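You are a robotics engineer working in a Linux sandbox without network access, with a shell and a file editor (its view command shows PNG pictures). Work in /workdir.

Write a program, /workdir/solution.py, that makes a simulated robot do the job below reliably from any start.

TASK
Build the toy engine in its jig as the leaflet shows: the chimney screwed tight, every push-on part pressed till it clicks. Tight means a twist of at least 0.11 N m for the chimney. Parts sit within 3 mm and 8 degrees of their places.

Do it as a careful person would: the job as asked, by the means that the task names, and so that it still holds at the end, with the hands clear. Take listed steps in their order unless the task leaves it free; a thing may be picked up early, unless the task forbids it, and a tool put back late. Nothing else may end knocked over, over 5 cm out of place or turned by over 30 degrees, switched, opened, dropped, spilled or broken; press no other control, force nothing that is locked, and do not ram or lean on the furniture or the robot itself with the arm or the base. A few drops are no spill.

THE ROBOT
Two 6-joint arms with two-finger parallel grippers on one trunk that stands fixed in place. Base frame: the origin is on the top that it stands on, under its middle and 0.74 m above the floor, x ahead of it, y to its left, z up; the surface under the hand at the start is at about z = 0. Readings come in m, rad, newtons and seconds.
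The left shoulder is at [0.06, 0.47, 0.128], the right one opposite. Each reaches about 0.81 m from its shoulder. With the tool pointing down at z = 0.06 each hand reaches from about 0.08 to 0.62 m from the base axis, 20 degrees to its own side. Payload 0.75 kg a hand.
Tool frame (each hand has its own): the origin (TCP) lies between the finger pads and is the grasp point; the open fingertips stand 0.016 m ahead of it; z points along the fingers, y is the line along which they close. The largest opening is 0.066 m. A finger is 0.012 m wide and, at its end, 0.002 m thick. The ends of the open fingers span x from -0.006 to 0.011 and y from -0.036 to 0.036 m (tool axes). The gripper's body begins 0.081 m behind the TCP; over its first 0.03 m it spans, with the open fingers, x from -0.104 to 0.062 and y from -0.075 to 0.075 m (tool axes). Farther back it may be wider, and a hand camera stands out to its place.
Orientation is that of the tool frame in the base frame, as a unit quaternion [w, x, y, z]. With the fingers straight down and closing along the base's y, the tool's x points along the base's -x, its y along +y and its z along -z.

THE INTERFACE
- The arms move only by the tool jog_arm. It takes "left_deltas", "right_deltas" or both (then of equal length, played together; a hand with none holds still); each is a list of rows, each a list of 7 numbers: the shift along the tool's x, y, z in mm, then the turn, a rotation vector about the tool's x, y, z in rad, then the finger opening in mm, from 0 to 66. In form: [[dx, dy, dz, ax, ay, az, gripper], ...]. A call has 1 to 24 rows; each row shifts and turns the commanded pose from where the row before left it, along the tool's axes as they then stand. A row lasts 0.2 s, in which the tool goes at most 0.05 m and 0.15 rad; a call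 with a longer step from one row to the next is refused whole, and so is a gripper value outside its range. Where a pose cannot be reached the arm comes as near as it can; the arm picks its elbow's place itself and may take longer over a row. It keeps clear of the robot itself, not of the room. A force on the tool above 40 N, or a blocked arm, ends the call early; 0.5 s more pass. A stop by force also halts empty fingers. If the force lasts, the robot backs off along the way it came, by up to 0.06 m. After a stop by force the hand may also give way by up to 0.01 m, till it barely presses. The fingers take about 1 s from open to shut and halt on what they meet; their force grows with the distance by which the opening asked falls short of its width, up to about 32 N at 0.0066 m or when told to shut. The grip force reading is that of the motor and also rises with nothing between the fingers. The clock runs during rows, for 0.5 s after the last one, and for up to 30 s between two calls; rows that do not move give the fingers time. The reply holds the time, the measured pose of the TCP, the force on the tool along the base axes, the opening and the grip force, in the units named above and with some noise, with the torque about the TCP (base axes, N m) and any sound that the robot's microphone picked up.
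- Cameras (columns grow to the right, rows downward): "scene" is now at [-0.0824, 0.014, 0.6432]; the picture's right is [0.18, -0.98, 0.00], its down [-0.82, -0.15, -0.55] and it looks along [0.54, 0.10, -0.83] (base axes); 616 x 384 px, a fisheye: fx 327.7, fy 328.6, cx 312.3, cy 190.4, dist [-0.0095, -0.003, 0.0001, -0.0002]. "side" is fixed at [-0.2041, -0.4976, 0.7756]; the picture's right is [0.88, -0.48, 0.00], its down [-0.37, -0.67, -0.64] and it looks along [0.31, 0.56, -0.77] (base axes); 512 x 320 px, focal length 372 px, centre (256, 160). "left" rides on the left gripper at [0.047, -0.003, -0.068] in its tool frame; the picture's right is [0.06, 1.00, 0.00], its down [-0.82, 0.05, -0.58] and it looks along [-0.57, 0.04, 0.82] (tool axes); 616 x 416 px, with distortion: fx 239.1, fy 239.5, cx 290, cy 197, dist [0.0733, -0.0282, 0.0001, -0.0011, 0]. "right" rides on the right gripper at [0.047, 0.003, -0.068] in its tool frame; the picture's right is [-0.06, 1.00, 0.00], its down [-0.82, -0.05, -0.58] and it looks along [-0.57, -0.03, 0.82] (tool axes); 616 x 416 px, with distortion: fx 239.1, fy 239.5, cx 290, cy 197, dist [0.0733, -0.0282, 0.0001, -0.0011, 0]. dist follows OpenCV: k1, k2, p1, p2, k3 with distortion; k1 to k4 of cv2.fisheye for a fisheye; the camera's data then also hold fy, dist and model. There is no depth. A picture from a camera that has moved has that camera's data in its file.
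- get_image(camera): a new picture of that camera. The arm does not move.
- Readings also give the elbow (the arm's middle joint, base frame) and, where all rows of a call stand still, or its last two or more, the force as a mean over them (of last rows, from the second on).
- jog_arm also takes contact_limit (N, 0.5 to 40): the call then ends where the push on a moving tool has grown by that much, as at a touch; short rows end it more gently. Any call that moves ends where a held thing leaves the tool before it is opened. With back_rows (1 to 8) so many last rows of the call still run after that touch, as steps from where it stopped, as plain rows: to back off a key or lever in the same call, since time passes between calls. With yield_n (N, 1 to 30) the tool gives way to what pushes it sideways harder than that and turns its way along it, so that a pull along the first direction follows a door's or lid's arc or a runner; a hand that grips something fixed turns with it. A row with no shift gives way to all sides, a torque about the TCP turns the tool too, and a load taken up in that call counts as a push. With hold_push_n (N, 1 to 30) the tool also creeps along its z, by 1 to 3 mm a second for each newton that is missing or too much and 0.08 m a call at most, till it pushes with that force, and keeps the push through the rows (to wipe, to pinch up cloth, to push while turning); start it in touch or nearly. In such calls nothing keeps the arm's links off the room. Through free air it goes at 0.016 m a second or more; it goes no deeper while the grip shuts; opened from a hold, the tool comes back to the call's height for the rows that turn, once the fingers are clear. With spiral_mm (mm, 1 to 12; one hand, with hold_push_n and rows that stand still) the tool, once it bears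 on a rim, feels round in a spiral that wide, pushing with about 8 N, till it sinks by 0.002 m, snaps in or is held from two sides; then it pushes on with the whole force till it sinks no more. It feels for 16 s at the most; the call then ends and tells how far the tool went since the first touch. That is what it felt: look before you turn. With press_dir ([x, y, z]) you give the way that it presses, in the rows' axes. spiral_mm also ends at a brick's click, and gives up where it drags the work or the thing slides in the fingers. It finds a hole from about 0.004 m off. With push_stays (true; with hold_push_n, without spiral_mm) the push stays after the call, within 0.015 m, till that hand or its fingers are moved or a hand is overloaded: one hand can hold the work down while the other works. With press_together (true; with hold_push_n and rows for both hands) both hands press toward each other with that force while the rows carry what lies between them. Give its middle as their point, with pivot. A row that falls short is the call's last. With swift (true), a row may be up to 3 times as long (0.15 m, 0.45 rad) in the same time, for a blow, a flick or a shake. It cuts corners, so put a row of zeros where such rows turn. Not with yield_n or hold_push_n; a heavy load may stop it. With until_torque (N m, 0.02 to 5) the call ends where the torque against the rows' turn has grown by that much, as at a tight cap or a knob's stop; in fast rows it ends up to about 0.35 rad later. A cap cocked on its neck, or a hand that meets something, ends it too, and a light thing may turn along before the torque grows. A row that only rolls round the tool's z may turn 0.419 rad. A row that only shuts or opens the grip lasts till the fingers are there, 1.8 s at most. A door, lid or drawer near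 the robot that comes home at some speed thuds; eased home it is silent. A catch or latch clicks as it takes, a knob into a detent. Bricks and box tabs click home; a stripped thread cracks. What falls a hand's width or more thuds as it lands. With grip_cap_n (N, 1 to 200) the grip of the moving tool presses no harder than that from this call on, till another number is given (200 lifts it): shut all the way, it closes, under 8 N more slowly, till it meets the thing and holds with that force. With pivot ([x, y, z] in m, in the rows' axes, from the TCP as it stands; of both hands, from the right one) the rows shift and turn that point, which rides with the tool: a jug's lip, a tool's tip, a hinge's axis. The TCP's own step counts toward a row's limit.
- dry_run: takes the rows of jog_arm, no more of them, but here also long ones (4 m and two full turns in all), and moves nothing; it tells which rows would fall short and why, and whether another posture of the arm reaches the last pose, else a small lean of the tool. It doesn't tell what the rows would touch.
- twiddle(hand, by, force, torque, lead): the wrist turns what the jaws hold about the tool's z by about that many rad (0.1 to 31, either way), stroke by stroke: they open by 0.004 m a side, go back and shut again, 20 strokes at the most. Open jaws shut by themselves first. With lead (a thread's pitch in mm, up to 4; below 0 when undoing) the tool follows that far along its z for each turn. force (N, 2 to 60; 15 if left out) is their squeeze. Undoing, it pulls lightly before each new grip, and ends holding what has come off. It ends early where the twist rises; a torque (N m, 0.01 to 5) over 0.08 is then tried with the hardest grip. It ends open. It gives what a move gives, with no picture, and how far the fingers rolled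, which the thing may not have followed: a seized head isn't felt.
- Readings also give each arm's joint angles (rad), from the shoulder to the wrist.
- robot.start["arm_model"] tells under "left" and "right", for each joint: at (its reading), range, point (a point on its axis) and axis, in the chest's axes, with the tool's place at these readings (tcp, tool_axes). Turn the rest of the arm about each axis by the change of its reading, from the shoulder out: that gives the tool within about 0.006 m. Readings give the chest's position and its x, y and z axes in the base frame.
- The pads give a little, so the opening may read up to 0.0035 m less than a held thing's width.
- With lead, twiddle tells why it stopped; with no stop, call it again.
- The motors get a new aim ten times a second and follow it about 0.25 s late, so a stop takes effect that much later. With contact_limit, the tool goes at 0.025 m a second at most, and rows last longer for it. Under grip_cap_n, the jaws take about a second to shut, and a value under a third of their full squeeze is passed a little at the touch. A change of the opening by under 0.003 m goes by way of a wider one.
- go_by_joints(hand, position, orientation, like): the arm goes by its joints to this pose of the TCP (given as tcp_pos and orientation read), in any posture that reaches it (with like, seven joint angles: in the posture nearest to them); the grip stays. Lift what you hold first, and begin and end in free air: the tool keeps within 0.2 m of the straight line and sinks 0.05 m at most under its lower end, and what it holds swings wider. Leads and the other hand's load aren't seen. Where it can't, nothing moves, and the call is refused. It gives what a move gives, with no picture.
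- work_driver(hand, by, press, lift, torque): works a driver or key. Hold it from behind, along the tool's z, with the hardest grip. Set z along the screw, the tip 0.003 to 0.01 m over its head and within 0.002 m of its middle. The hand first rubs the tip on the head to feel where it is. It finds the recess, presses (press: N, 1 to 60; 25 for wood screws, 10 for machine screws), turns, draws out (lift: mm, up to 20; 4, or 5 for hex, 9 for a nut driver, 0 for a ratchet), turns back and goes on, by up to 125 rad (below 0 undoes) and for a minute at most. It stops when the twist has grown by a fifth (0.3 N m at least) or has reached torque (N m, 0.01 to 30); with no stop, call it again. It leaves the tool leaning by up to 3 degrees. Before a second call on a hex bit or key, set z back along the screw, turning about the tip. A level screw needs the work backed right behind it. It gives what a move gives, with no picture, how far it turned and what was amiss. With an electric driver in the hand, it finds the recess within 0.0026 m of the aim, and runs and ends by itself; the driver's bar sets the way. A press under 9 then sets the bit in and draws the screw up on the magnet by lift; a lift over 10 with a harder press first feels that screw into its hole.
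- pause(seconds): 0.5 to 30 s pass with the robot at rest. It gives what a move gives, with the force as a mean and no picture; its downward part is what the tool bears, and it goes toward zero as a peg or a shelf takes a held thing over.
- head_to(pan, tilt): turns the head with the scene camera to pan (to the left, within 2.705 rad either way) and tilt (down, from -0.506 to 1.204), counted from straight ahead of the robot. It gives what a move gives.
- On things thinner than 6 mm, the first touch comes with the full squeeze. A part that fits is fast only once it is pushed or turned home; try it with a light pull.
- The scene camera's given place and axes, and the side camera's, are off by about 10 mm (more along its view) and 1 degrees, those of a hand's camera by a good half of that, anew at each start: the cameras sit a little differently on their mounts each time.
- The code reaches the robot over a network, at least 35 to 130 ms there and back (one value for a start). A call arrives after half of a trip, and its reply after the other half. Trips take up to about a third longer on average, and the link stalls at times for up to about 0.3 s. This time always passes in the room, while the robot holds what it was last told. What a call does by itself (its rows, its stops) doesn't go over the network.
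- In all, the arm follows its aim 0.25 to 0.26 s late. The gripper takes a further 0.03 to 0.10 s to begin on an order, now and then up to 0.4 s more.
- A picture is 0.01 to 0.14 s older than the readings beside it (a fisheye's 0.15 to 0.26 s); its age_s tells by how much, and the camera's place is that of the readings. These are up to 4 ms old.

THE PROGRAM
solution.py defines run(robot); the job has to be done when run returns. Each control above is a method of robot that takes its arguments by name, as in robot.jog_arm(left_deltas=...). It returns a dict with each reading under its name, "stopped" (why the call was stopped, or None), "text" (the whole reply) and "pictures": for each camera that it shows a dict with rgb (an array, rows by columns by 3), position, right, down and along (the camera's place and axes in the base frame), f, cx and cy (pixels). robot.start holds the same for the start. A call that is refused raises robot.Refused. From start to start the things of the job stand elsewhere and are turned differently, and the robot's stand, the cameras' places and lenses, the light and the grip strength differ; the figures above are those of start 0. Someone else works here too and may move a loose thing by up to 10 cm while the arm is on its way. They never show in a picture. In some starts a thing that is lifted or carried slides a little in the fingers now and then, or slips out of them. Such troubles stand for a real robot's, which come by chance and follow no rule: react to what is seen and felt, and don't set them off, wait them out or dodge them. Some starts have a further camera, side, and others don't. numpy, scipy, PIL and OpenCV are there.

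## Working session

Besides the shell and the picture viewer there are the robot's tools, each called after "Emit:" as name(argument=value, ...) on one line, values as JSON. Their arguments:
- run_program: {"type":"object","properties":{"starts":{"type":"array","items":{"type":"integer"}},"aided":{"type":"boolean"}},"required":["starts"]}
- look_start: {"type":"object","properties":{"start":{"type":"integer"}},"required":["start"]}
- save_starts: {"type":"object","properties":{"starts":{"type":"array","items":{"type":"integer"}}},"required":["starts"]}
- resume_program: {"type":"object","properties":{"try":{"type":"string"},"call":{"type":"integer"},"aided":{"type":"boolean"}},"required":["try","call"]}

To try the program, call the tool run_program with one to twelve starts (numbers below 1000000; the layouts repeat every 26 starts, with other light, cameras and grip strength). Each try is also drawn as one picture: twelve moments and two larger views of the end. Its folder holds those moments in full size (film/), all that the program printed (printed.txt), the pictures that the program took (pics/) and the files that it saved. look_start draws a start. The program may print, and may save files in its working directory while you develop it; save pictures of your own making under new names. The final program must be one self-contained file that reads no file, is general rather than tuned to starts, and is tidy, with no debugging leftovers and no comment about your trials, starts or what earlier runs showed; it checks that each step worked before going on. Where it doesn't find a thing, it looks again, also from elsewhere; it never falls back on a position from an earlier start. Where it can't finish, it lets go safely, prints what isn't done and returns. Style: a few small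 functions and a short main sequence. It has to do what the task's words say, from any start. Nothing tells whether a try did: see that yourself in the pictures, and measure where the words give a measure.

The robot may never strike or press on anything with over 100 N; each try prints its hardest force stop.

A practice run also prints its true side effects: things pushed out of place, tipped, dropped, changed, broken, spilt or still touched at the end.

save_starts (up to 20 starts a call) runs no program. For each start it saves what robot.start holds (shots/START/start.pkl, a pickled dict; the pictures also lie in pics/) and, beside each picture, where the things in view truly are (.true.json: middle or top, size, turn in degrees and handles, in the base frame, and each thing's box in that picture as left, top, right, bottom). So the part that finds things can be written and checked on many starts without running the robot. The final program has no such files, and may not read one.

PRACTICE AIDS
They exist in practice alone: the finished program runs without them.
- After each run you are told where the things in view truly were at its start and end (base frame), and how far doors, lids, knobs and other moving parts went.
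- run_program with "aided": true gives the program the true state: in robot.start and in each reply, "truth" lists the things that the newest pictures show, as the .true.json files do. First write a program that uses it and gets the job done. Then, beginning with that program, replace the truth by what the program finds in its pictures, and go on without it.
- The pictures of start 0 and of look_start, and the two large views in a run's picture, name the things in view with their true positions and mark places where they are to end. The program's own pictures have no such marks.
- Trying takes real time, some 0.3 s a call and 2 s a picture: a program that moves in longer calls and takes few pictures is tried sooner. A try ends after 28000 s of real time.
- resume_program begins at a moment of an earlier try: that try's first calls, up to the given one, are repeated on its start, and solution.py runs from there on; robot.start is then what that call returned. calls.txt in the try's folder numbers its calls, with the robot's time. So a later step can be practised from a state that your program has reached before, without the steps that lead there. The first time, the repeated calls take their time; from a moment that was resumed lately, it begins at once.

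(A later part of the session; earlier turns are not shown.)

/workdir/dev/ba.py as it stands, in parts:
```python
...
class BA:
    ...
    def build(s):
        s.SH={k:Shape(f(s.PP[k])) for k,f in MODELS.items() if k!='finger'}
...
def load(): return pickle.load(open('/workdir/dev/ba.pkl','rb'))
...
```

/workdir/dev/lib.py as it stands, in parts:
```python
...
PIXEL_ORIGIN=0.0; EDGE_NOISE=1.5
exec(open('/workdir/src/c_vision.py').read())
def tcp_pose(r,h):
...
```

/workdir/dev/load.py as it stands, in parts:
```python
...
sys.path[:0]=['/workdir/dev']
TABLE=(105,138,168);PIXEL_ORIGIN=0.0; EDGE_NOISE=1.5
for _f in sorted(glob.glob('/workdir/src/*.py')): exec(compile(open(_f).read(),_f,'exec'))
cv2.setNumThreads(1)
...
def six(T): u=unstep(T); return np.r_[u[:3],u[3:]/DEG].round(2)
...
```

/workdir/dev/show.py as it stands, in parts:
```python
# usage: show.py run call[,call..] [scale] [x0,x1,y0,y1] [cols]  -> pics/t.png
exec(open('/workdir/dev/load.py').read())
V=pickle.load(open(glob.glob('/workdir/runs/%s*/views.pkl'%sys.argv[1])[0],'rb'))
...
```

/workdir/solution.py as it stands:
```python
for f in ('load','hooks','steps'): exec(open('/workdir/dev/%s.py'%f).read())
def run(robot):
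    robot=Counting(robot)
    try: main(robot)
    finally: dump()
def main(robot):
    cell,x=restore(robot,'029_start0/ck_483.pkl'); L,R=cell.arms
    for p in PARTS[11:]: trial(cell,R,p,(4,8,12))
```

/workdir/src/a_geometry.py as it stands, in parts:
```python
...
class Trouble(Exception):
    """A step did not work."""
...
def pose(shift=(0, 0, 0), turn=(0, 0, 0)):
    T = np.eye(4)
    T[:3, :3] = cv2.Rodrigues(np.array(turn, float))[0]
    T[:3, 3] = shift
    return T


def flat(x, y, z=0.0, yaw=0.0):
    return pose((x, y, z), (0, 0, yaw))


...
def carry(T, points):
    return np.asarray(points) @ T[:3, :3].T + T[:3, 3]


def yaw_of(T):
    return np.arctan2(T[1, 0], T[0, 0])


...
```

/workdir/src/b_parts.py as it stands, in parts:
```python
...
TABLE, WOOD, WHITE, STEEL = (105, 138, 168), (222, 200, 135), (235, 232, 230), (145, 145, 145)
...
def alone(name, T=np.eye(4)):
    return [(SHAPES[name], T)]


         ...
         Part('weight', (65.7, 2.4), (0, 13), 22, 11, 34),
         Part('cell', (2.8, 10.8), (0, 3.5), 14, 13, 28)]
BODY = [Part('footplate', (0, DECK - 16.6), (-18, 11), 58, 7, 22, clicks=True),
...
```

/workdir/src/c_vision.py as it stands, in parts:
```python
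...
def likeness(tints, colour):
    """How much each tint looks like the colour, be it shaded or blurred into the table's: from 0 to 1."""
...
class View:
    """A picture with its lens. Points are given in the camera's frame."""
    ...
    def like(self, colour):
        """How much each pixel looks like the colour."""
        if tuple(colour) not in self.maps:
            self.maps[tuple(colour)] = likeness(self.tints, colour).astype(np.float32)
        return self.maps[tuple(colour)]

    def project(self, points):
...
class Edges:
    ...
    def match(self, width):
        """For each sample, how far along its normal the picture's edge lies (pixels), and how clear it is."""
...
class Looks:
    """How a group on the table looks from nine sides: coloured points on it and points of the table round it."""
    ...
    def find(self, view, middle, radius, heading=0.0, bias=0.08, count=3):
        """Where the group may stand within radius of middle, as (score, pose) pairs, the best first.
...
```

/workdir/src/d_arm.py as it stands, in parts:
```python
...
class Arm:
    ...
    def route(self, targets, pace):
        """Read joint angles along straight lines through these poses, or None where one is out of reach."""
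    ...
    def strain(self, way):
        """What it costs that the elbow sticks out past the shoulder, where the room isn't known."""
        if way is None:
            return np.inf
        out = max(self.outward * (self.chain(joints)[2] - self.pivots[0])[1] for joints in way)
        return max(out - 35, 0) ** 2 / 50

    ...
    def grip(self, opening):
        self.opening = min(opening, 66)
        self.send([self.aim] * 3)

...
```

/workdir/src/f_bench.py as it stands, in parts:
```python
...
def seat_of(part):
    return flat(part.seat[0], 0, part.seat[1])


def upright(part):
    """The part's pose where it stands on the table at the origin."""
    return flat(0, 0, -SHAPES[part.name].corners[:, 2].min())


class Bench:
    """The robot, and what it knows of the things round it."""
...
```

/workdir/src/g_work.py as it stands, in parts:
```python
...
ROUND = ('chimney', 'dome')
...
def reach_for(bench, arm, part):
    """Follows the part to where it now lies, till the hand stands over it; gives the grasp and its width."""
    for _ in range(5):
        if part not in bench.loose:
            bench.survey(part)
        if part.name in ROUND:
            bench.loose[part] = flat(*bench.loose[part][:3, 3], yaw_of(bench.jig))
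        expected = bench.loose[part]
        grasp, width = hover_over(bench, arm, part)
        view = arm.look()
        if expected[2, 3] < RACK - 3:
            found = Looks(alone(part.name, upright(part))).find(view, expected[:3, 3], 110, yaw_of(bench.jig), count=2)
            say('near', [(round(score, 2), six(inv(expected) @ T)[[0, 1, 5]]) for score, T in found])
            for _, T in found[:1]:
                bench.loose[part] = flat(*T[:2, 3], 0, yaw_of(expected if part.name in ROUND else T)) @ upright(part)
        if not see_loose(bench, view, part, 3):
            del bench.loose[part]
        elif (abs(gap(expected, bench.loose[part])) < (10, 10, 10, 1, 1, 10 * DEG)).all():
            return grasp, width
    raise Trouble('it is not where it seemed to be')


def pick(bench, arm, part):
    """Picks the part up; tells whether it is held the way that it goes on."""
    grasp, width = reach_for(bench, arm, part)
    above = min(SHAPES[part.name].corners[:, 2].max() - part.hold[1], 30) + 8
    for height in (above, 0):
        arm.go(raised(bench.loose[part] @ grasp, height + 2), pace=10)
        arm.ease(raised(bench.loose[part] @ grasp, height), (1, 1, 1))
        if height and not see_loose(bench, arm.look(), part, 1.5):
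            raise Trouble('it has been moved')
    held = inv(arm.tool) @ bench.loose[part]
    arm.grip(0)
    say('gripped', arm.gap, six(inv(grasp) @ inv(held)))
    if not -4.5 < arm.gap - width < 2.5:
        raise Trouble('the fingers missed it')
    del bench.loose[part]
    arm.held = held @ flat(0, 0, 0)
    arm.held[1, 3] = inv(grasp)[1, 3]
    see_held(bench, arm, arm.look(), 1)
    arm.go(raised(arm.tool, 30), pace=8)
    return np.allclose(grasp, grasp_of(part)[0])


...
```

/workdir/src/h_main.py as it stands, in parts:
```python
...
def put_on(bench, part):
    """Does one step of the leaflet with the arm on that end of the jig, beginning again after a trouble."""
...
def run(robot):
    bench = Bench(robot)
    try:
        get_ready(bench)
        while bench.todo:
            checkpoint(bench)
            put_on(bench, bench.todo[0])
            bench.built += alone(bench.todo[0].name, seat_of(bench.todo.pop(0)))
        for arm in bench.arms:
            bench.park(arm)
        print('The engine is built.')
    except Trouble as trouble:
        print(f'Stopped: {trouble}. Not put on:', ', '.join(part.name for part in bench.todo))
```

```bash
cd /workdir; df -h /workdir | tail -1; du -sh runs; ls runs/030_start0/pics | head -4; python - <<'E'
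s=open('src/g_work.py').read()
s=s.replace("""    return arm.strain((arm.route([T], 150) or [None])[-1:] if arm.route([T], 150) else None) + \\
        max(10""","""    way = arm.route([T], 150)
    return arm.strain(way and way[-1:]) + max(10""")
s=s.replace("""    held = inv(arm.tool) @ bench.loose[part]
    arm.grip(0)
    say('gripped', arm.gap, six(inv(grasp) @ inv(held)))
""","""    shift = gap(inv(grasp), inv(arm.tool) @ bench.loose[part])[:3]
    arm.grip(0)
    say('gripped', arm.gap, shift)
""")
s=s.replace("""    arm.held = held @ flat(0, 0, 0)
    arm.held[1, 3] = inv(grasp)[1, 3]
""","""    arm.held = pose(shift * (1, 0, 1)) @ inv(grasp)
""")
open('src/g_work.py','w').write(s)
s=open('src/h_main.py').read()
s=s.replace("""        while bench.todo:
            checkpoint(bench)
            put_on(bench, bench.todo[0])
            bench.built += alone(bench.todo[0].name, seat_of(bench.todo.pop(0)))
""","""        for part in list(bench.todo):
            checkpoint(bench)
            put_on(bench, part)
            bench.built += alone(part.name, seat_of(part))
            bench.todo.remove(part)
""")
open('src/h_main.py','w').write(s)
s=open('dev/load.py').read()
s=s.replace("TABLE=(105,138,168);PIXEL_ORIGIN=0.0; EDGE_NOISE=1.5\n","def say(*a): pass\n")
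open('dev/load.py','w').write(s)
E
cat > dev/hooks.py <<'E'
# dev-only: logging, overlays, checkpoints
import re
LOG=open('log.txt','a'); CALLS=[0]; PICS=[]; T0=time.time(); RESUME=None; CLOCK=[0]; STOP_AFTER=None
def say(*a): print('[%d]'%CALLS[0],*[np.round(x,2) if isinstance(x,(float,np.floating)) else re.sub(r'array\(|np.float64\(|\)| {2,}',' ',str(x)) for x in a],file=LOG,flush=True)
class Counting:
    def __init__(s,r): s.r=r; s.start=r.start; s.Refused=r.Refused; s.last=None
    def __getattr__(s,n):
        def call(**k):
            CALLS[0]+=1; r=getattr(s.r,n)(**k); s.last=r; CLOCK[0]=r.get('clock',CLOCK[0])
            extra=[l for l in r.get('text','').split('\n') if l.strip() and not re.match(r"(clock|(left|right)_(tcp_pos|orientation|wrist_force|mean force|torque|finger_gap|gripper_force|joint angles|elbow)|chest|head pan|(left|right) joints allow|truth|truly)",l)] if n!='get_image' else []
            extra=[l[:170] for l in extra if not l.startswith('stops so far')]
            if extra and (n!='dry_run' or 'short' in r['text']): say('  >>',n,extra)
            if n=='get_image' and 'truth' in r: PICT[0]=r['truth']
            return r
        return call
PICT=[None]
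_View=View.__init__; _Fit=Fit.__init__
def _vinit(s,p):
    _View(s,p); s.rec=dict(call=CALLS[0],pic={**p,'rgb':cv2.imencode('.png',p['rgb'])[1]},fits=[],truth=PICT[0]); PICS.append(s.rec)
def _finit(s,view,group,guess,doubt,others=(),*a,**k):
    _Fit(s,view,group,guess,doubt,others,*a,**k); view.rec.update(pose=view.pose,fingers=pack(view.fingers))
    view.rec['fits'].append(dict(group=pack(group),guess=guess,doubt=doubt,others=pack(others),pose=s.pose,quality=s.quality,pixels=getattr(getattr(s,'edges',0),'pixels',None),hits=getattr(s,'hits',None)))
View.__init__=_vinit; Fit.__init__=_finit
def dump(): pickle.dump(PICS,open('views.pkl','wb'))
ALL=WORKS+BODY
def checkpoint(b):
    st={k:(pack(v) if k in('fixtures','built') else {ALL.index(p):T for p,T in v.items()} if k=='loose' else [ALL.index(p) for p in v] if k=='todo' else v) for k,v in vars(b).items() if k not in('robot','arms')}
    st['arms']=[{k:v for k,v in vars(a).items() if k not in('robot','reply')} for a in b.arms]
    pickle.dump((CALLS[0],st),open('ck_%d.pkl'%CALLS[0],'wb')); say('CHECKPOINT before',b.todo[0].name,'real %d cpu %d sim %d'%(time.time()-T0,time.process_time(),CLOCK[0])); dump()
    if STOP_AFTER is not None and len(b.built)>=STOP_AFTER: raise Trouble('dev stop')
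def restore(b,robot,path):
    CALLS[0],st=pickle.load(open(glob.glob('/workdir/runs/%s*/ck_%d.pkl'%path)[0],'rb')); b.robot=robot; b.arms=[]
    for d in st.pop('arms'): a=Arm.__new__(Arm); vars(a).update(d); a.robot=robot; b.arms.append(a)
    for k,v in st.items(): setattr(b,k,unpack(v) if k in('fixtures','built') else {ALL[p]:T for p,T in v.items()} if k=='loose' else [ALL[p] for p in v] if k=='todo' else v)
_run=run
def run(robot):
    global get_ready
    robot=Counting(robot)
    if RESUME: Bench.__init__=lambda b,r: restore(b,r,RESUME); get_ready=lambda b: None
    try: _run(robot)
    finally: say('END real %d cpu %d sim %d'%(time.time()-T0,time.process_time(),CLOCK[0])); dump()
E
cat >> dev/load.py <<'E'
NAME={id(v):k for k,v in SHAPES.items()}
def pack(g): return [(NAME.get(id(s),'?'),T) for s,T in g]
def unpack(g): return [(SHAPES[n],T) for n,T in g]
def views(run):
    V=pickle.load(open(glob.glob('/workdir/runs/%s*/views.pkl'%run)[0],'rb'))
    for v in V: v['pic']['rgb']=cv2.imdecode(v['pic']['rgb'],1)
    return V
def view_of(r):
    v=View(r['pic']); v.pose=r.get('pose',v.pose); v.fingers=unpack(r.get('fingers',[])); return v
E
sed -i "s#^V=pickle.load.*#V=views(sys.argv[1])#" dev/show.py
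cat > dev/build.py <<'E'
# build.py dev [RUN CALL] [stop=N] | final
import sys,glob,re
a=sys.argv[1:]
if a[0]=='dev':
    s="for f in ('load','hooks'): exec(open('/workdir/dev/%s.py'%f).read())\n"
    for x in a[1:]:
        if x.startswith('stop='): s+='STOP_AFTER=%s\n'%x[5:]
    r=[x for x in a[1:] if '=' not in x]
    if r: s+="RESUME=(%r,%s)\n"%tuple(r)
else:
    s=''.join(open(f).read() for f in sorted(glob.glob('/workdir/src/*.py')))
    s=re.sub(r'^ *(say|checkpoint)\(.*\n','',s,flags=re.M)
open('/workdir/solution.py','w').write(s)
E
python dev/build.py dev; python -c "exec(open('/workdir/dev/load.py').read())"
```

```text
/dev/vda        252G  2.4G   79G   3% /
660M	runs
549_right.json
549_right.png
551_right.json
551_right.png
```

Emit:
run_program(starts=[1,4])

```text
start 1: the program crashed; ended at 37 s after 11 calls; force stops 0; side effects: none; picture: runs/031_start1/film.png
truly, at the start (base frame, m): engine chassis middle [0.047, 0.25, 0.012], turned -106.0 degrees; geared wheelset middle [0.14, 0.26, 0.026], turned -90.0 degrees; plain wheelset middle [0.14, 0.312, 0.026], turned -90.0 degrees; plain wheelset middle [0.14, 0.208, 0.026], turned -90.0 degrees; engine motor middle [0.258, 0.106, 0.008], turned -107.0 degrees; ballast weight middle [0.226, 0.245, 0.011], turned -91.0 degrees; green boiler middle [0.138, -0.153, 0.025], turned -100.0 degrees; green cell middle [0.214, 0.332, 0.007], turned -80.0 degrees; red footplate middle [0.05, -0.241, 0.035], turned -97.0 degrees; chimney middle [0.315, -0.065, 0.015], turned -67.0 degrees; yellow dome middle [0.268, -0.112, 0.009], turned -70.0 degrees; headlamp middle [0.137, -0.249, 0.009], turned -125.0 degrees; blue cab middle [0.209, -0.303, 0.022], turned -109.0 degrees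; cab roof middle [0.366, -0.165, 0.007], turned -81.0 degrees; coal bunker middle [0.337, -0.237, 0.012], turned -123.0 degrees; engine leaflet middle [0.461, 0.136, 0.133], turned -95.0 degrees
truly, at the end (base frame, m): engine chassis middle [0.047, 0.25, 0.012], turned -106.0 degrees; geared wheelset middle [0.14, 0.26, 0.026], turned -90.0 degrees; plain wheelset middle [0.14, 0.312, 0.026], turned -90.0 degrees; plain wheelset middle [0.14, 0.208, 0.026], turned -90.0 degrees; engine motor middle [0.258, 0.106, 0.008], turned -107.0 degrees; ballast weight middle [0.226, 0.245, 0.011], turned -91.0 degrees; green boiler middle [0.138, -0.153, 0.025], turned -100.0 degrees; green cell middle [0.214, 0.332, 0.007], turned -80.0 degrees; red footplate middle [0.05, -0.241, 0.035], turned -97.0 degrees; chimney middle [0.315, -0.065, 0.015], turned -67.0 degrees; yellow dome middle [0.268, -0.112, 0.009], turned -70.0 degrees; headlamp middle [0.137, -0.249, 0.009], turned -125.0 degrees; blue cab middle [0.209, -0.303, 0.022], turned -109.0 degrees; cab roof middle [0.366, -0.165, 0.007], turned -81.0 degrees; coal bunker middle [0.337, -0.237, 0.012], turned -123.0 degrees; engine leaflet middle [0.461, 0.136, 0.133], turned -95.0 degrees
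Traceback (most recent call last):
  File "<string>", line 40, in run
  File "/workdir/src/h_main.py", line 53, in run
    get_ready(bench)
    ~~~~~~~~~^^^^^^^
  File "/workdir/src/h_main.py", line 45, in get_ready
    learn_arm(bench, arm, first_guess, sightings)
    ~~~~~~~~~^^^^^^^^^^^^^^^^^^^^^^^^^^^^^^^^^^^^
  File "/workdir/src/e_calibration.py", line 68, in learn_arm
    bench.jig = calibrate(bench.arms, first_guess, sightings)
                ~~~~~~~~~^^^^^^^^^^^^^^^^^^^^^^^^^^^^^^^^^^^^
  File "/workdir/src/e_calibration.py", line 22, in calibrate
    tool, by_joint = arm.chain(joints + errors[own:own + 6])
    ^^^^^^^^^^^^^^
ValueError: too many values to unpack (expected 2)

start 4: the program crashed; ended at 41 s after 14 calls; force stops 0; side effects: none; picture: runs/031_start4/film.png
truly, at the start (base frame, m): engine chassis middle [0.06, 0.299, 0.012], turned -100.0 degrees; geared wheelset middle [0.14, 0.26, 0.026], turned -90.0 degrees; plain wheelset middle [0.14, 0.312, 0.026], turned -90.0 degrees; plain wheelset middle [0.14, 0.208, 0.026], turned -90.0 degrees; engine motor middle [0.283, 0.098, 0.008], turned -88.0 degrees; ballast weight middle [0.331, 0.239, 0.011], turned -84.0 degrees; green boiler middle [0.16, -0.206, 0.025], turned -100.0 degrees; green cell middle [0.294, 0.318, 0.007], turned -119.0 degrees; red footplate middle [0.015, -0.203, 0.035], turned -83.0 degrees; chimney middle [0.346, -0.08, 0.015], turned -80.0 degrees; yellow dome middle [0.226, -0.175, 0.009], turned -89.0 degrees; headlamp middle [0.111, -0.165, 0.009], turned -95.0 degrees; blue cab middle [0.14, -0.348, 0.022], turned -113.0 degrees; cab roof middle [0.294, -0.143, 0.007], turned -86.0 degrees; coal bunker middle [0.285, -0.307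, 0.012], turned -107.0 degrees; engine leaflet middle [0.498, -0.112, 0.133], turned -98.0 degrees
truly, at the end (base frame, m): engine chassis middle [0.06, 0.299, 0.012], turned -100.0 degrees; geared wheelset middle [0.14, 0.26, 0.026], turned -90.0 degrees; plain wheelset middle [0.14, 0.312, 0.026], turned -90.0 degrees; plain wheelset middle [0.14, 0.208, 0.026], turned -90.0 degrees; engine motor middle [0.283, 0.098, 0.008], turned -88.0 degrees; ballast weight middle [0.331, 0.239, 0.011], turned -84.0 degrees; green boiler middle [0.16, -0.206, 0.025], turned -100.0 degrees; green cell middle [0.294, 0.318, 0.007], turned -119.0 degrees; red footplate middle [0.015, -0.203, 0.035], turned -83.0 degrees; chimney middle [0.346, -0.08, 0.015], turned -80.0 degrees; yellow dome middle [0.226, -0.175, 0.009], turned -89.0 degrees; headlamp middle [0.111, -0.165, 0.009], turned -95.0 degrees; blue cab middle [0.14, -0.348, 0.022], turned -113.0 degrees; cab roof middle [0.294, -0.143, 0.007], turned -86.0 degrees; coal bunker middle [0.285, -0.307, 0.012], turned -107.0 degrees; label feeder middle [0.196, -0.72, 0.038], turned -90.0 degrees
Traceback (most recent call last):
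  File "<string>", line 40, in run
  File "/workdir/src/h_main.py", line 53, in run
    get_ready(bench)
    ~~~~~~~~~^^^^^^^
  File "/workdir/src/h_main.py", line 45, in get_ready
    learn_arm(bench, arm, first_guess, sightings)
    ~~~~~~~~~^^^^^^^^^^^^^^^^^^^^^^^^^^^^^^^^^^^^
  File "/workdir/src/e_calibration.py", line 68, in learn_arm
    bench.jig = calibrate(bench.arms, first_guess, sightings)
                ~~~~~~~~~^^^^^^^^^^^^^^^^^^^^^^^^^^^^^^^^^^^^
  File "/workdir/src/e_calibration.py", line 22, in calibrate
    tool, by_joint = arm.chain(joints + errors[own:own + 6])
    ^^^^^^^^^^^^^^
ValueError: too many values to unpack (expected 2)
```

```bash
cd /workdir; sed -i 's/tool, by_joint = arm.chain/tool, by_joint, _ = arm.chain/' src/e_calibration.py; cut -c1-220 runs/031_start4/log.txt; python -m pyflakes --version 2>/dev/null; python dev/build.py final; python - <<'E'
import ast,builtins
src=open('/workdir/solution.py').read(); t=ast.parse(src)
defined=set(dir(builtins))
for n in ast.walk(t):
    if isinstance(n,ast.Name) and isinstance(n.ctx,ast.Store): defined.add(n.id)
    if isinstance(n,(ast.FunctionDef,ast.ClassDef)): defined.add(n.name)
    if isinstance(n,ast.arg): defined.add(n.arg)
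    if isinstance(n,ast.alias): defined.add(n.asname or n.name)
    if isinstance(n,ast.ExceptHandler): defined.add(n.name)
print({n.id for n in ast.walk(t) if isinstance(n,ast.Name)}-defined)
E
python dev/build.py dev
```

```text
[4] large 0.49 [164.77 15.4 0. -0. -0. -90.65]
[4] arrow [0.27 0.04]
[6] anchor 0.65 [-0.8 -1.37 1.67 -0.17 0.07 0.28]
[6] large 0.78 [ 499.34 -123.25 0. -0. -0. -98.64]
[8] anchor 0.65 [-0.78 -1.38 1.64 -0.17 0.07 0.29]
[8] large 0.35 [144.25 256.77 0. -0. -0. -91.08]
[11] jig (270, 0, 0, 0  0.42
[14] jig (250, 30, 8, 0  0.72
[14] END real 57 cpu 26 sim 41
set()
```

Emit:
run_program(starts=[1])

```text
start 1: the program ran to its end; ended at 1393 s after 648 calls; force stops 0; side effects: none; picture: runs/032_start1/film.png
truly, at the start (base frame, m): engine chassis middle [0.047, 0.25, 0.012], turned -106.0 degrees; geared wheelset middle [0.14, 0.26, 0.026], turned -90.0 degrees; plain wheelset middle [0.14, 0.312, 0.026], turned -90.0 degrees; plain wheelset middle [0.14, 0.208, 0.026], turned -90.0 degrees; engine motor middle [0.258, 0.106, 0.008], turned -107.0 degrees; ballast weight middle [0.226, 0.245, 0.011], turned -91.0 degrees; green boiler middle [0.138, -0.153, 0.025], turned -100.0 degrees; green cell middle [0.214, 0.332, 0.007], turned -80.0 degrees; red footplate middle [0.05, -0.241, 0.035], turned -97.0 degrees; chimney middle [0.315, -0.065, 0.015], turned -67.0 degrees; yellow dome middle [0.268, -0.112, 0.009], turned -70.0 degrees; headlamp middle [0.137, -0.249, 0.009], turned -125.0 degrees; blue cab middle [0.209, -0.303, 0.022], turned -109.0 degrees; cab roof middle [0.366, -0.165, 0.007], turned -81.0 degrees; coal bunker middle [0.337, -0.237, 0.012], turned -123.0 degrees; engine leaflet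 middle [0.461, 0.136, 0.133], turned -95.0 degrees
truly, at the end (base frame, m): engine chassis middle [0.164, 0.026, 0.034], turned -90.0 degrees; geared wheelset middle [0.163, 0.06, 0.03], turned -90.0 degrees; plain wheelset middle [0.163, 0.016, 0.03], turned -90.0 degrees; plain wheelset middle [0.163, -0.028, 0.03], turned -90.0 degrees; engine motor middle [0.164, 0.076, 0.038], turned -90.0 degrees; ballast weight middle [0.165, -0.046, 0.036], turned -90.0 degrees; green boiler middle [0.164, -0.008, 0.079], turned -90.0 degrees; green cell middle [0.164, 0.016, 0.04], turned -90.0 degrees; red footplate middle [0.164, 0.019, 0.072], turned -90.0 degrees; chimney middle [0.315, -0.065, 0.015], turned -67.0 degrees; yellow dome middle [0.268, -0.112, 0.009], turned -70.0 degrees; headlamp middle [0.137, -0.249, 0.009], turned -125.0 degrees; blue cab middle [0.209, -0.303, 0.022], turned -109.0 degrees; cab roof middle [0.366, -0.165, 0.007], turned -81.0 degrees; coal bunker middle [0.337, -0.237, 0.012], turned -123.0 degrees; engine leaflet middle [0.461, 0.136, 0.133], turned -95.0 degrees
chimney: it is not where it seemed to be
chimney: it is not where it seemed to be
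chimney: it is not where it seemed to be
chimney: it is not where it seemed to be
chimney: it is not where it seemed to be
chimney: it is not where it seemed to be
Stopped: the chimney could not be put on. Not put on: chimney, dome, headlamp, bunker, cab, roof
```

```bash
cd /workdir
L=runs/032_start1/log.txt; grep -E 'CHECKPOINT|SEAT|TROUBLE|END|learnt|relaxed|>>' $L | cut -c1-170 | head -60; grep -A22 'CHECKPOINT before chimney' $L | cut -c1-200
```

```text
[29] learnt [147.11 13.98 0.13 -0.02 0.03 -91.3 ] [-0.19 0.05 0.1 3.84 2.45 0.49] [ 1.09 -1.92 5.52 0.17 0.09 -0.3 ]
[52] learnt [161.57 19.6 0.27 -0.04 0.03 -89.64] [-0.58 0.02 0.42 1.5 1.11 -1.42] [ 0.07 2.16 4.76 -0.09 0.33 -0.09]
[58] CHECKPOINT before chassis real 110 cpu 37 sim 92
[95] relaxed [-0.89 -0.57 0.53 -0.04 0.01 0. ] False
[101] SEAT chassis 0.67 [-0.85 -0.56 0.55 0.05 -0.01 -0.04]
[101] CHECKPOINT before geared wheelset real 224 cpu 77 sim 183
[132] relaxed [-0.49 -1.29 0.22 -0.17 -0.2 -0.02] False
[138] SEAT geared wheelset 0.81 [-0.39 -1.35 0.18 -0.26 0. 0.14]
[138] CHECKPOINT before wheelset real 277 cpu 83 sim 234
[174] relaxed [-0.03 -1.25 0.14 0.08 -0.02 0.2 ] False
[180] SEAT wheelset 0.8 [-0.46 -1.3 0.22 -0.27 0.01 0.45]
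[180] CHECKPOINT before wheelset real 337 cpu 90 sim 294
[219] relaxed [-0.49 -1.05 0.35 -0.08 -0. -0.02] False
[225] SEAT wheelset 0.79 [-0.51 -1.18 0.01 -0.21 -0.01 0.44]
[225] CHECKPOINT before motor real 401 cpu 96 sim 355
[252] relaxed [-0.8 -0.49 0.81 -0.1 0.14 -0.08] False
[258] SEAT motor 0.7 [-0.33 -0.15 -0.04 0.17 -0.05 0.01]
[258] CHECKPOINT before weight real 448 cpu 103 sim 400
[292] relaxed [ 0.11 0.18 0.3 0.1 -0.04 0.17] False
[298] SEAT weight 0.77 [-0.06 0.1 0.24 -0.23 0.19 0.36]
[298] CHECKPOINT before cell real 516 cpu 116 sim 463
[329]  >> jog_arm ['heard: snap']
[331] relaxed [ 0.44 0.04 0.88 0.36 -0.41 0.18] True
[337] SEAT cell 0.83 [ 0.34 -0. 1.1 0.01 -0.15 0.75]
[337] CHECKPOINT before footplate real 576 cpu 125 sim 520
[370]  >> jog_arm ['heard: snap']
[372] relaxed [-0.38 0.32 -0.02 -0.09 -0.22 0.07] True
[378] SEAT footplate 0.77 [-0.63 -0.27 -0.06 -0.22 -0.55 -0.01]
[378] CHECKPOINT before boiler real 645 cpu 134 sim 582
[411] relaxed [ 0.45 -0.43 1.22 -0.36 0.32 -0.33] False
[417] SEAT boiler 0.68 [-0.4 -0.43 -0.16 -0.14 0.7 -0.14]
[417] CHECKPOINT before chimney real 724 cpu 146 sim 643
[448] TROUBLE chimney it is not where it seemed to be
[488] TROUBLE chimney it is not where it seemed to be
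[528] TROUBLE chimney it is not where it seemed to be
[568] TROUBLE chimney it is not where it seemed to be
[608] TROUBLE chimney it is not where it seemed to be
[648] TROUBLE chimney it is not where it seemed to be
[648] END real 1604 cpu 582 sim 1392
[417] CHECKPOINT before chimney real 724 cpu 146 sim 643
[418] grasp 15.0 [ 0. -0. 24. -180. 0. 0.] [ [161., -27., 150.] ,  [237., -45., 150.] ,  [314., -64., 150.] ,  [314., -64., 99.] ]
[420] near [( 0.0 ,  [ -36.27, -39.22, -113.95]  , ( 0.0 ,  [ -41.61, -52.45, -110.29]  ]
[420] see chimney 0.0 0 [ 0. 0. 0. 0. 0. -0.]
[421] way [ [314., -63., 100.] ,  [ 332., -246., 180.] ,  [ 230., -430., 260.] ,  [ 230., -430., 260.] ]
[424] anchor 0.65 [ 4.23 3.79 4.8 -0.88 1.26 0.02]
[424] survey cab 0.37 [ 205.86 -302.73 -106.87]
[424] survey roof 0.72 [ 362.5 -163.37 -79.82]
[424] survey bunker 0.27 [ 335.03 -234.4 -122.62]
[424] survey chimney 0.33 [312.98 -63.34 23.51]
[424] survey dome 0.61 [ 263.65 -111.34 -93.27]
[424] survey headlamp 0.51 [ 135.55 -251.18 -49.15]
[425] grasp 15.0 [ 0. -0. 24. -180. 0. 0.] [ [ 229., -432., 263.] ,  [ 331., -248., 181.] ,  [313., -63., 99.] ,  [313., -63., 99.] ]
[427] near [( 0.0 ,  [ -35.88, -43.27, -147.09]  , ( 0.0 ,  [ -36.71, -58.3 , -119.72]  ]
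[427] see chimney 0.0 0 [ 0. 0. 0. 0. -0. -0.]
[428] way [ [309., -61., 93.] ,  [ 269., -245., 177.] ,  [ 230., -430., 260.] ,  [ 230., -430., 260.] ]
[431] anchor 0.65 [ 4.41 3.71 4.52 -0.89 1.25 0.01]
[431] survey cab 0.36 [ 205.78 -302.78 -106.73]
[431] survey roof 0.73 [ 362.51 -163.35 -80.64]
[431] survey bunker 0.27 [ 334.64 -234.24 -123.05]
[431] survey chimney 0.32 [312.87 -63.04 21.93]
[431] survey dome 0.62 [ 263.73 -111.23 -134.4 ]
[431] survey headlamp 0.51 [ 135.63 -251.22 -49.21]
```

```bash
cd /workdir; python dev/show.py 032 420r,427 1.2 0,616,0,416; L=runs/032_start1/log.txt; grep -E 'near|see ' $L | head -40 | cut -c1-150
```

```text
[63] near [( 0.32 ,  [ 2.64, -0.01, 0.19]  , ( 0.11 ,  [-41.07, -0.14, 0.19]  ]
[63] see chassis 0.79 700 [-0.15 -0.01 0.47 -0.01 -0.13 -0. ]
[66] see chassis 0.75 700 [-0.18 -0.52 0.46 -0.07 -0.03 -0.09]
[104] see geared wheelset 0.61 198 [ 1.14 -2.38 -0.18 -0.02 -0. -0.05]
[106] see geared wheelset 0.52 278 [ 0.52 -0.34 0.11 0.01 -0. -0.2 ]
[141] see wheelset 0.67 183 [-0.28 -2.5 -0.57 -0. -0. 0.04]
[145] see wheelset 0.67 266 [ 1. -0.28 0.34 0.01 -0. -0.26]
[183] see wheelset 0.68 185 [ 0.13 -1.79 -0.26 -0. -0. 0.17]
[186] see wheelset 0.67 268 [ 0.91 -0.6 0.26 -0.05 0. -0.41]
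[228] near [( 0.23 ,  [-0.45, -1.67, -1.5 ]  , ( 0.03 ,  [ 13.06, -6.13, 178.92]  ]
[228] see motor 0.69 180 [-0.01 0.01 0.01 0. -0. 0. ]
[231] see motor 0.73 203 [ 0.41 -0.31 0.2 0.01 0.04 -0.39]
[261] near [( 0.13 ,  [ 3.5 , -2.3 , 52.95]  , ( 0.04 ,  [-30.93, -52.55, 59.65]  ]
[261] see weight 0.63 155 [-0.12 -0.02 -0. -0.01 0.02 0.46]
[264] near [( 0.21 ,  [-0.03, 1.02, 2.02]  , ( 0.2 ,  [0.1 , 1.2 , 0.26]  ]
[264] see weight 0.56 148 [ 0.13 0.1 -0. -0. -0. -0.9 ]
[267] see weight 0.45 183 [ 0.41 -0.49 0.02 0.02 0.02 -0.6 ]
[301] near [( 0.47 ,  [-0.5 , -2.24, 5.9 ]  , ( 0.1 ,  [ -14.23, -3.6 , -173.98]  ]
[301] see cell 0.76 127 [ 0.02 -0. -0.04 -0. 0.03 -0.02]
[308] see cell 0.74 141 [ 0.19 -0.03 0.3 -0. 0.03 -0.46]
[342] near [( 0.48 ,  [-1.64, -0.33, 0.16]  , ( 0.28 ,  [39.51, -0.24, 0.12]  ]
[342] see footplate 0.77 448 [ 0.05 -0.01 0.3 0.02 0.14 -0. ]
[347] see footplate 0.78 444 [-0.16 0.1 0.16 -0. -0.03 -0.07]
[381] near [( 0.18 ,  [ 0.16, -1.52, -0.24]  , ( 0.01 ,  [ -28.44, -24.55, -106.05]  ]
[381] see boiler 0.63 435 [-0.15 -0.02 -0.62 0.04 -0.01 0.13]
[384] see boiler 0.64 434 [-0.8 -0.57 -0.09 -0.02 0.11 0.28]
[420] near [( 0.0 ,  [ -36.27, -39.22, -113.95]  , ( 0.0 ,  [ -41.61, -52.45, -110.29]  ]
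[420] see chimney 0.0 0 [ 0. 0. 0. 0. 0. -0.]
[427] near [( 0.0 ,  [ -35.88, -43.27, -147.09]  , ( 0.0 ,  [ -36.71, -58.3 , -119.72]  ]
[427] see chimney 0.0 0 [ 0. 0. 0. 0. -0. -0.]
[434] near [( 0.0 ,  [ -30.35, -41.77, -115.41]  , ( 0.0 ,  [ -36.29, -59.7 , -114.93]  ]
[434] see chimney 0.0 0 [-0. 0. 0. 0. 0. 0.]
[441] near [( 0.0 ,  [ -31.93, -40.85, -148.62]  , ( 0.0 ,  [ -35.58, -62.6 , -117.8 ]  ]
[441] see chimney 0.0 0 [ 0. 0. 0. 0. -0. 0.]
[448] near [( 0.0 ,  [ -29.82, -39.39, -124.57]  , ( 0.0 ,  [ -35.22, -56.81, -113.18]  ]
[448] see chimney 0.0 0 [ 0. 0. 0. 0. 0. -0.]
[460] near [( 0.0 ,  [ -31.11, -40.76, -118.53]  , ( 0.0 ,  [ -38.43, -64.47, -116.08]  ]
[460] see chimney 0.0 0 [ 0. 0. 0. -0. -0. -0.]
[467] near [( 0.0 ,  [ -30.98, -39.98, -147.51]  , ( 0.0 ,  [ -32.29, -55.44, -120.94]  ]
[467] see chimney 0.0 0 [0. 0. 0. 0. 0. 0.]
```

View /workdir/pics/t.png

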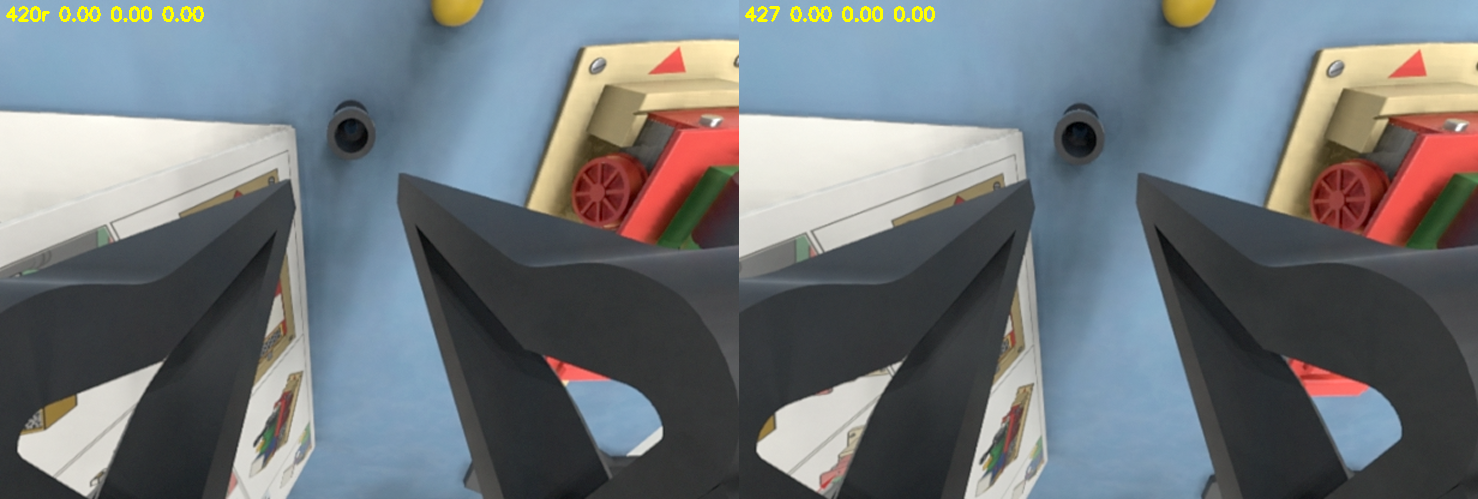

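```bash
cd /workdir; python - <<'E'
s=open('src/c_vision.py').read()
s=s.replace('''        """How much each pixel looks like the colour."""
        if tuple(colour) not in self.maps:
            self.maps[tuple(colour)] = likeness(self.tints, colour).astype(np.float32)
''','''        """How much each pixel looks like the colour; behind the fingers it may be anything."""
        if tuple(colour) not in self.maps:
            self.maps[tuple(colour)] = image = likeness(self.tints, colour).astype(np.float32)
            for shape, T in self.fingers:
                points = carry(T, shape.points)
                cv2.fillConvexPoly(image, cv2.convexHull(self.project(points[points[:, 2] > 10]).astype(np.int32)), 0.15)
''')
open('src/c_vision.py','w').write(s)
s=open('src/g_work.py').read()
s=s.replace("""            for _, T in found[:1]:
                bench.loose[part] = flat(*T[:2, 3], 0, yaw_of(expected if part.name in ROUND else T)) @ upright(part)
""","""            if found and found[0][0] > 0.08:
                T = found[0][1]
                bench.loose[part] = flat(*T[:2, 3], 0, yaw_of(expected if part.name in ROUND else T)) @ upright(part)
""").replace("yaw_of(bench.jig), count=2)","yaw_of(bench.jig))")
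open('src/g_work.py','w').write(s)
s=open('src/b_parts.py').read()
s=s.replace("(0, 3.5), 14, 13, 28)]","(0, 3.5), 14, 13, 28, clicks=True)]")
open('src/b_parts.py','w').write(s)
E
python - <<'E'
exec(open('/workdir/dev/load.py').read())
V={v['call']:v for v in views('032')}
for c,n,p in ((420,'chimney',(314,-64)),(261,'weight',(226,245)),(381,'boiler',(138,-153))):
    v=view_of(V[c]); print([(round(s,2),six(T)[[0,1,5]]) for s,T in Looks(alone(n)).find(v,np.r_[p,0],110,-90*DEG)])
cv2.imwrite('pics/t.png',v.like(TABLE)*255)
E
L=runs/032_start1/log.txt; sed -n '/CHECKPOINT before geared/,/CHECKPOINT before wheelset/p' $L | cut -c1-150 | head -32;  sed -n '/CHECKPOINT before boiler/,/CHECKPOINT before chim/p' $L | cut -c1-150 | tail -32
```

```text
[(np.float64(0.33), array([ 311.3 ,  -65.11, -115.55])), (np.float64(0.18), array([311.56, -65.74, -58.15])), (np.float64(0.0), array([279.88, -77.86, -26.67]))]
[(np.float64(0.14), array([218.57, 246.28, -91.32])), (np.float64(0.05), array([ 159.24,  196.52, -178.02])), (np.float64(0.01), array([ 212.32,  307.25, -107.71]))]
[(np.float64(0.18), array([ 134.92, -154.04,  -99.81])), (np.float64(0.01), array([ 156.06, -138.66,  -27.5 ])), (np.float64(0.0), array([ 205.2 , -145.85, -114.92]))]
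[101] CHECKPOINT before geared wheelset real 224 cpu 77 sim 183
[102] grasp 15.0 [ 2.3 0. 6. 0. 180. 0. ] [ [161., 19., 96.] ,  [148., 139., 101.] ,  [136., 258., 107.] ,  [136., 258., 107.] ]
[104] see geared wheelset 0.61 198 [ 1.14 -2.38 -0.18 -0.02 -0. -0.05]
[106] see geared wheelset 0.52 278 [ 0.52 -0.34 0.11 0.01 -0. -0.2 ]
[109] gripped 55.8 [0.21 0.02 0.2 ]
[110] held [ 0.43 ,  0.43 ] [ 0.02 0.32 0.5 -0.11 0.04 0.02]
[112] way [ [134., 256., 90.] ,  [168., 157., 90.] ,  [203., 57., 90.] ,  [203., 57., 89.] ]
[115] held [ 0.66 ] [-0.08 -0. 0.06 -0.09 -0.03 0. ]
[115] engine 0.68 694 [0.08 0.08 0.18] [-0.59 -0.96 0.64 0.11 0.06 0.05]
[119] held [ 0.75 ] [ 0.02 0.01 -0.01 -0.04 0.01 -0.01]
[119] engine 0.76 700 [0.09 0.07 0.17] [ 0.4 0.05 0.35 0.14 -0.03 -0.12]
[122] held [ 0.77 ] [-0.01 0. -0. -0.02 -0. 0.01]
[122] engine 0.75 700 [0.09 0.06 0.15] [ 0.08 0.19 0.15 0.09 -0.05 0.06]
[123] entry [-0. 0.19 30.72 -0.15 0.08 -0.18]
[124] down 28.5 [ 0.58 0.33 28.53 -0.14 0.08 -0.17]
[125] down 26 [-0.47 -0.71 25.21 -0.03 0.02 -0.04]
[126] down 19 [-0.11 -0.16 18.87 -0.08 0.1 -0.07]
[127] down 12 [-0.08 -0.43 12.27 0.04 0.05 0.09]
[128] down 5 [ 0.29 -0.33 5.4 -0.01 -0.03 0.07]
[129] push 4 [-0.6 -0.91 3.02 -0.07 -0.12 -0.07] [0.48, -3.9, 3.42]
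[130] push 8 [-0.53 -1.64 -0.06 -0.05 -0.11 -0.2 ] [0.99, -7.09, 12.31]
[132] held [ 0.73 ] [ 0.05 0. -0. 0.05 0.06 0.02]
[132] engine 0.67 700 [0.07 0.05 0.09] [ 0.03 -0.12 -0.23 0.09 0.06 -0.08]
[132] relaxed [-0.49 -1.29 0.22 -0.17 -0.2 -0.02] False
[138] engine 0.78 700 [0.1 0.06 0.19] [ 0.05 0.43 -0.13 0.14 -0.06 0.03]
[138] SEAT geared wheelset 0.81 [-0.39 -1.35 0.18 -0.26 0. 0.14]
[138] CHECKPOINT before wheelset real 277 cpu 83 sim 234
[378] CHECKPOINT before boiler real 645 cpu 134 sim 582
[379] grasp 15.0 [ 18.7 0. 31. -180. 0. 0. ] [ [162., 41., 120.] ,  [ 162., -173., 113.] ,  [ 133., -173., 106.] ,  [ 133., -173., 106.] ]
[381] near [( 0.18 ,  [ 0.16, -1.52, -0.24]  , ( 0.01 ,  [ -28.44, -24.55, -106.05]  ]
[381] see boiler 0.63 435 [-0.15 -0.02 -0.62 0.04 -0.01 0.13]
[384] see boiler 0.64 434 [-0.8 -0.57 -0.09 -0.02 0.11 0.28]
[387] gripped 35.4 [ 0.45 0.32 -0.91]
[388] held [ 0.51 ,  0.51 ] [-0.15 0.05 0.87 -0.06 0.33 0.11]
[390] way [ [ 131., -173., 60.] ,  [ 204., -173., 107.] ,  [204., -25., 155.] ,  [204., -25., 155.] ]
[393] held [ 0.58 ,  0.58 ] [-0.02 -0.06 0.36 -0.02 0.05 0.06]
[393] engine 0.73 108 [0.16 0.39 0.73] [ 0.13 -0.3 0.04 0. -0.03 -0.01]
[395] held [ 0.59 ,  0.59 ] [ 0.01 -0.02 0.04 -0.02 -0.02 0.02]
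[395] engine 0.77 90 [0.16 0.39 0.66] [-0.22 -0.04 0.05 0.01 0.04 0.03]
[398] held [ 0.59 ,  0.59 ] [ 0.02 -0.02 0.01 -0.01 -0.04 0.02]
[398] engine 0.76 113 [0.14 0.35 0.58] [-0.11 0.36 -0. 0.1 0.03 0.01]
[399] entry [ 0.09 -0.08 54.13 -0.01 0.05 -0.08]
[400] down 50.5 [ 0.34 -0.22 52.22 -0.09 -0.03 -0.09]
[401] down 48 [-0.14 -0.01 49.23 -0.09 -0.03 -0.1 ]
[402] down 41 [ 0.22 -0.3 41.64 -0.08 -0.03 0.19]
[403] down 34 [-0.62 -0.47 34.75 -0.07 -0.03 0.16]
[404] down 27 [ 0.19 -0.52 27.53 0.01 -0.12 0.13]
[405] down 20 [-0.73 -0.42 19.98 0.03 0.04 -0.07]
[406] down 13 [-0.39 -0.59 13.91 -0.13 0.04 -0.09]
[407] down 6 [-0.34 -0.76 7.02 -0.12 0.04 -0.12]
[408] push 4 [ 0.71 -0.97 2.78 -0.2 -0.21 -0.3 ] [0.04, 0.18, 1.63]
[409] push 8 [ 1.11 -1.36 0.54 -0.2 -0.37 -0.31] [0.75, 2.17, 10.61]
[411] held [ 0.6 ,  0.6 ] [-0.13 0.03 0.27 -0.1 0.56 0.07]
[411] engine 0.77 130 [0.13 0.16 0.36] [ 0.52 -0.66 -0.3 -0.02 -0.05 -0.07]
[411] relaxed [ 0.45 -0.43 1.22 -0.36 0.32 -0.33] False
[417] engine 0.79 272 [0.22 0.12 0.41] [-0.04 0.63 0.07 0.16 0.02 -0.03]
[417] SEAT boiler 0.68 [-0.4 -0.43 -0.16 -0.14 0.7 -0.14]
[417] CHECKPOINT before chimney real 724 cpu 146 sim 643[ WARN:0@12.271] global loadsave.cpp:1063 imwrite_ Unsupported depth image for selected encoder is fallbacked to CV_8U.
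```

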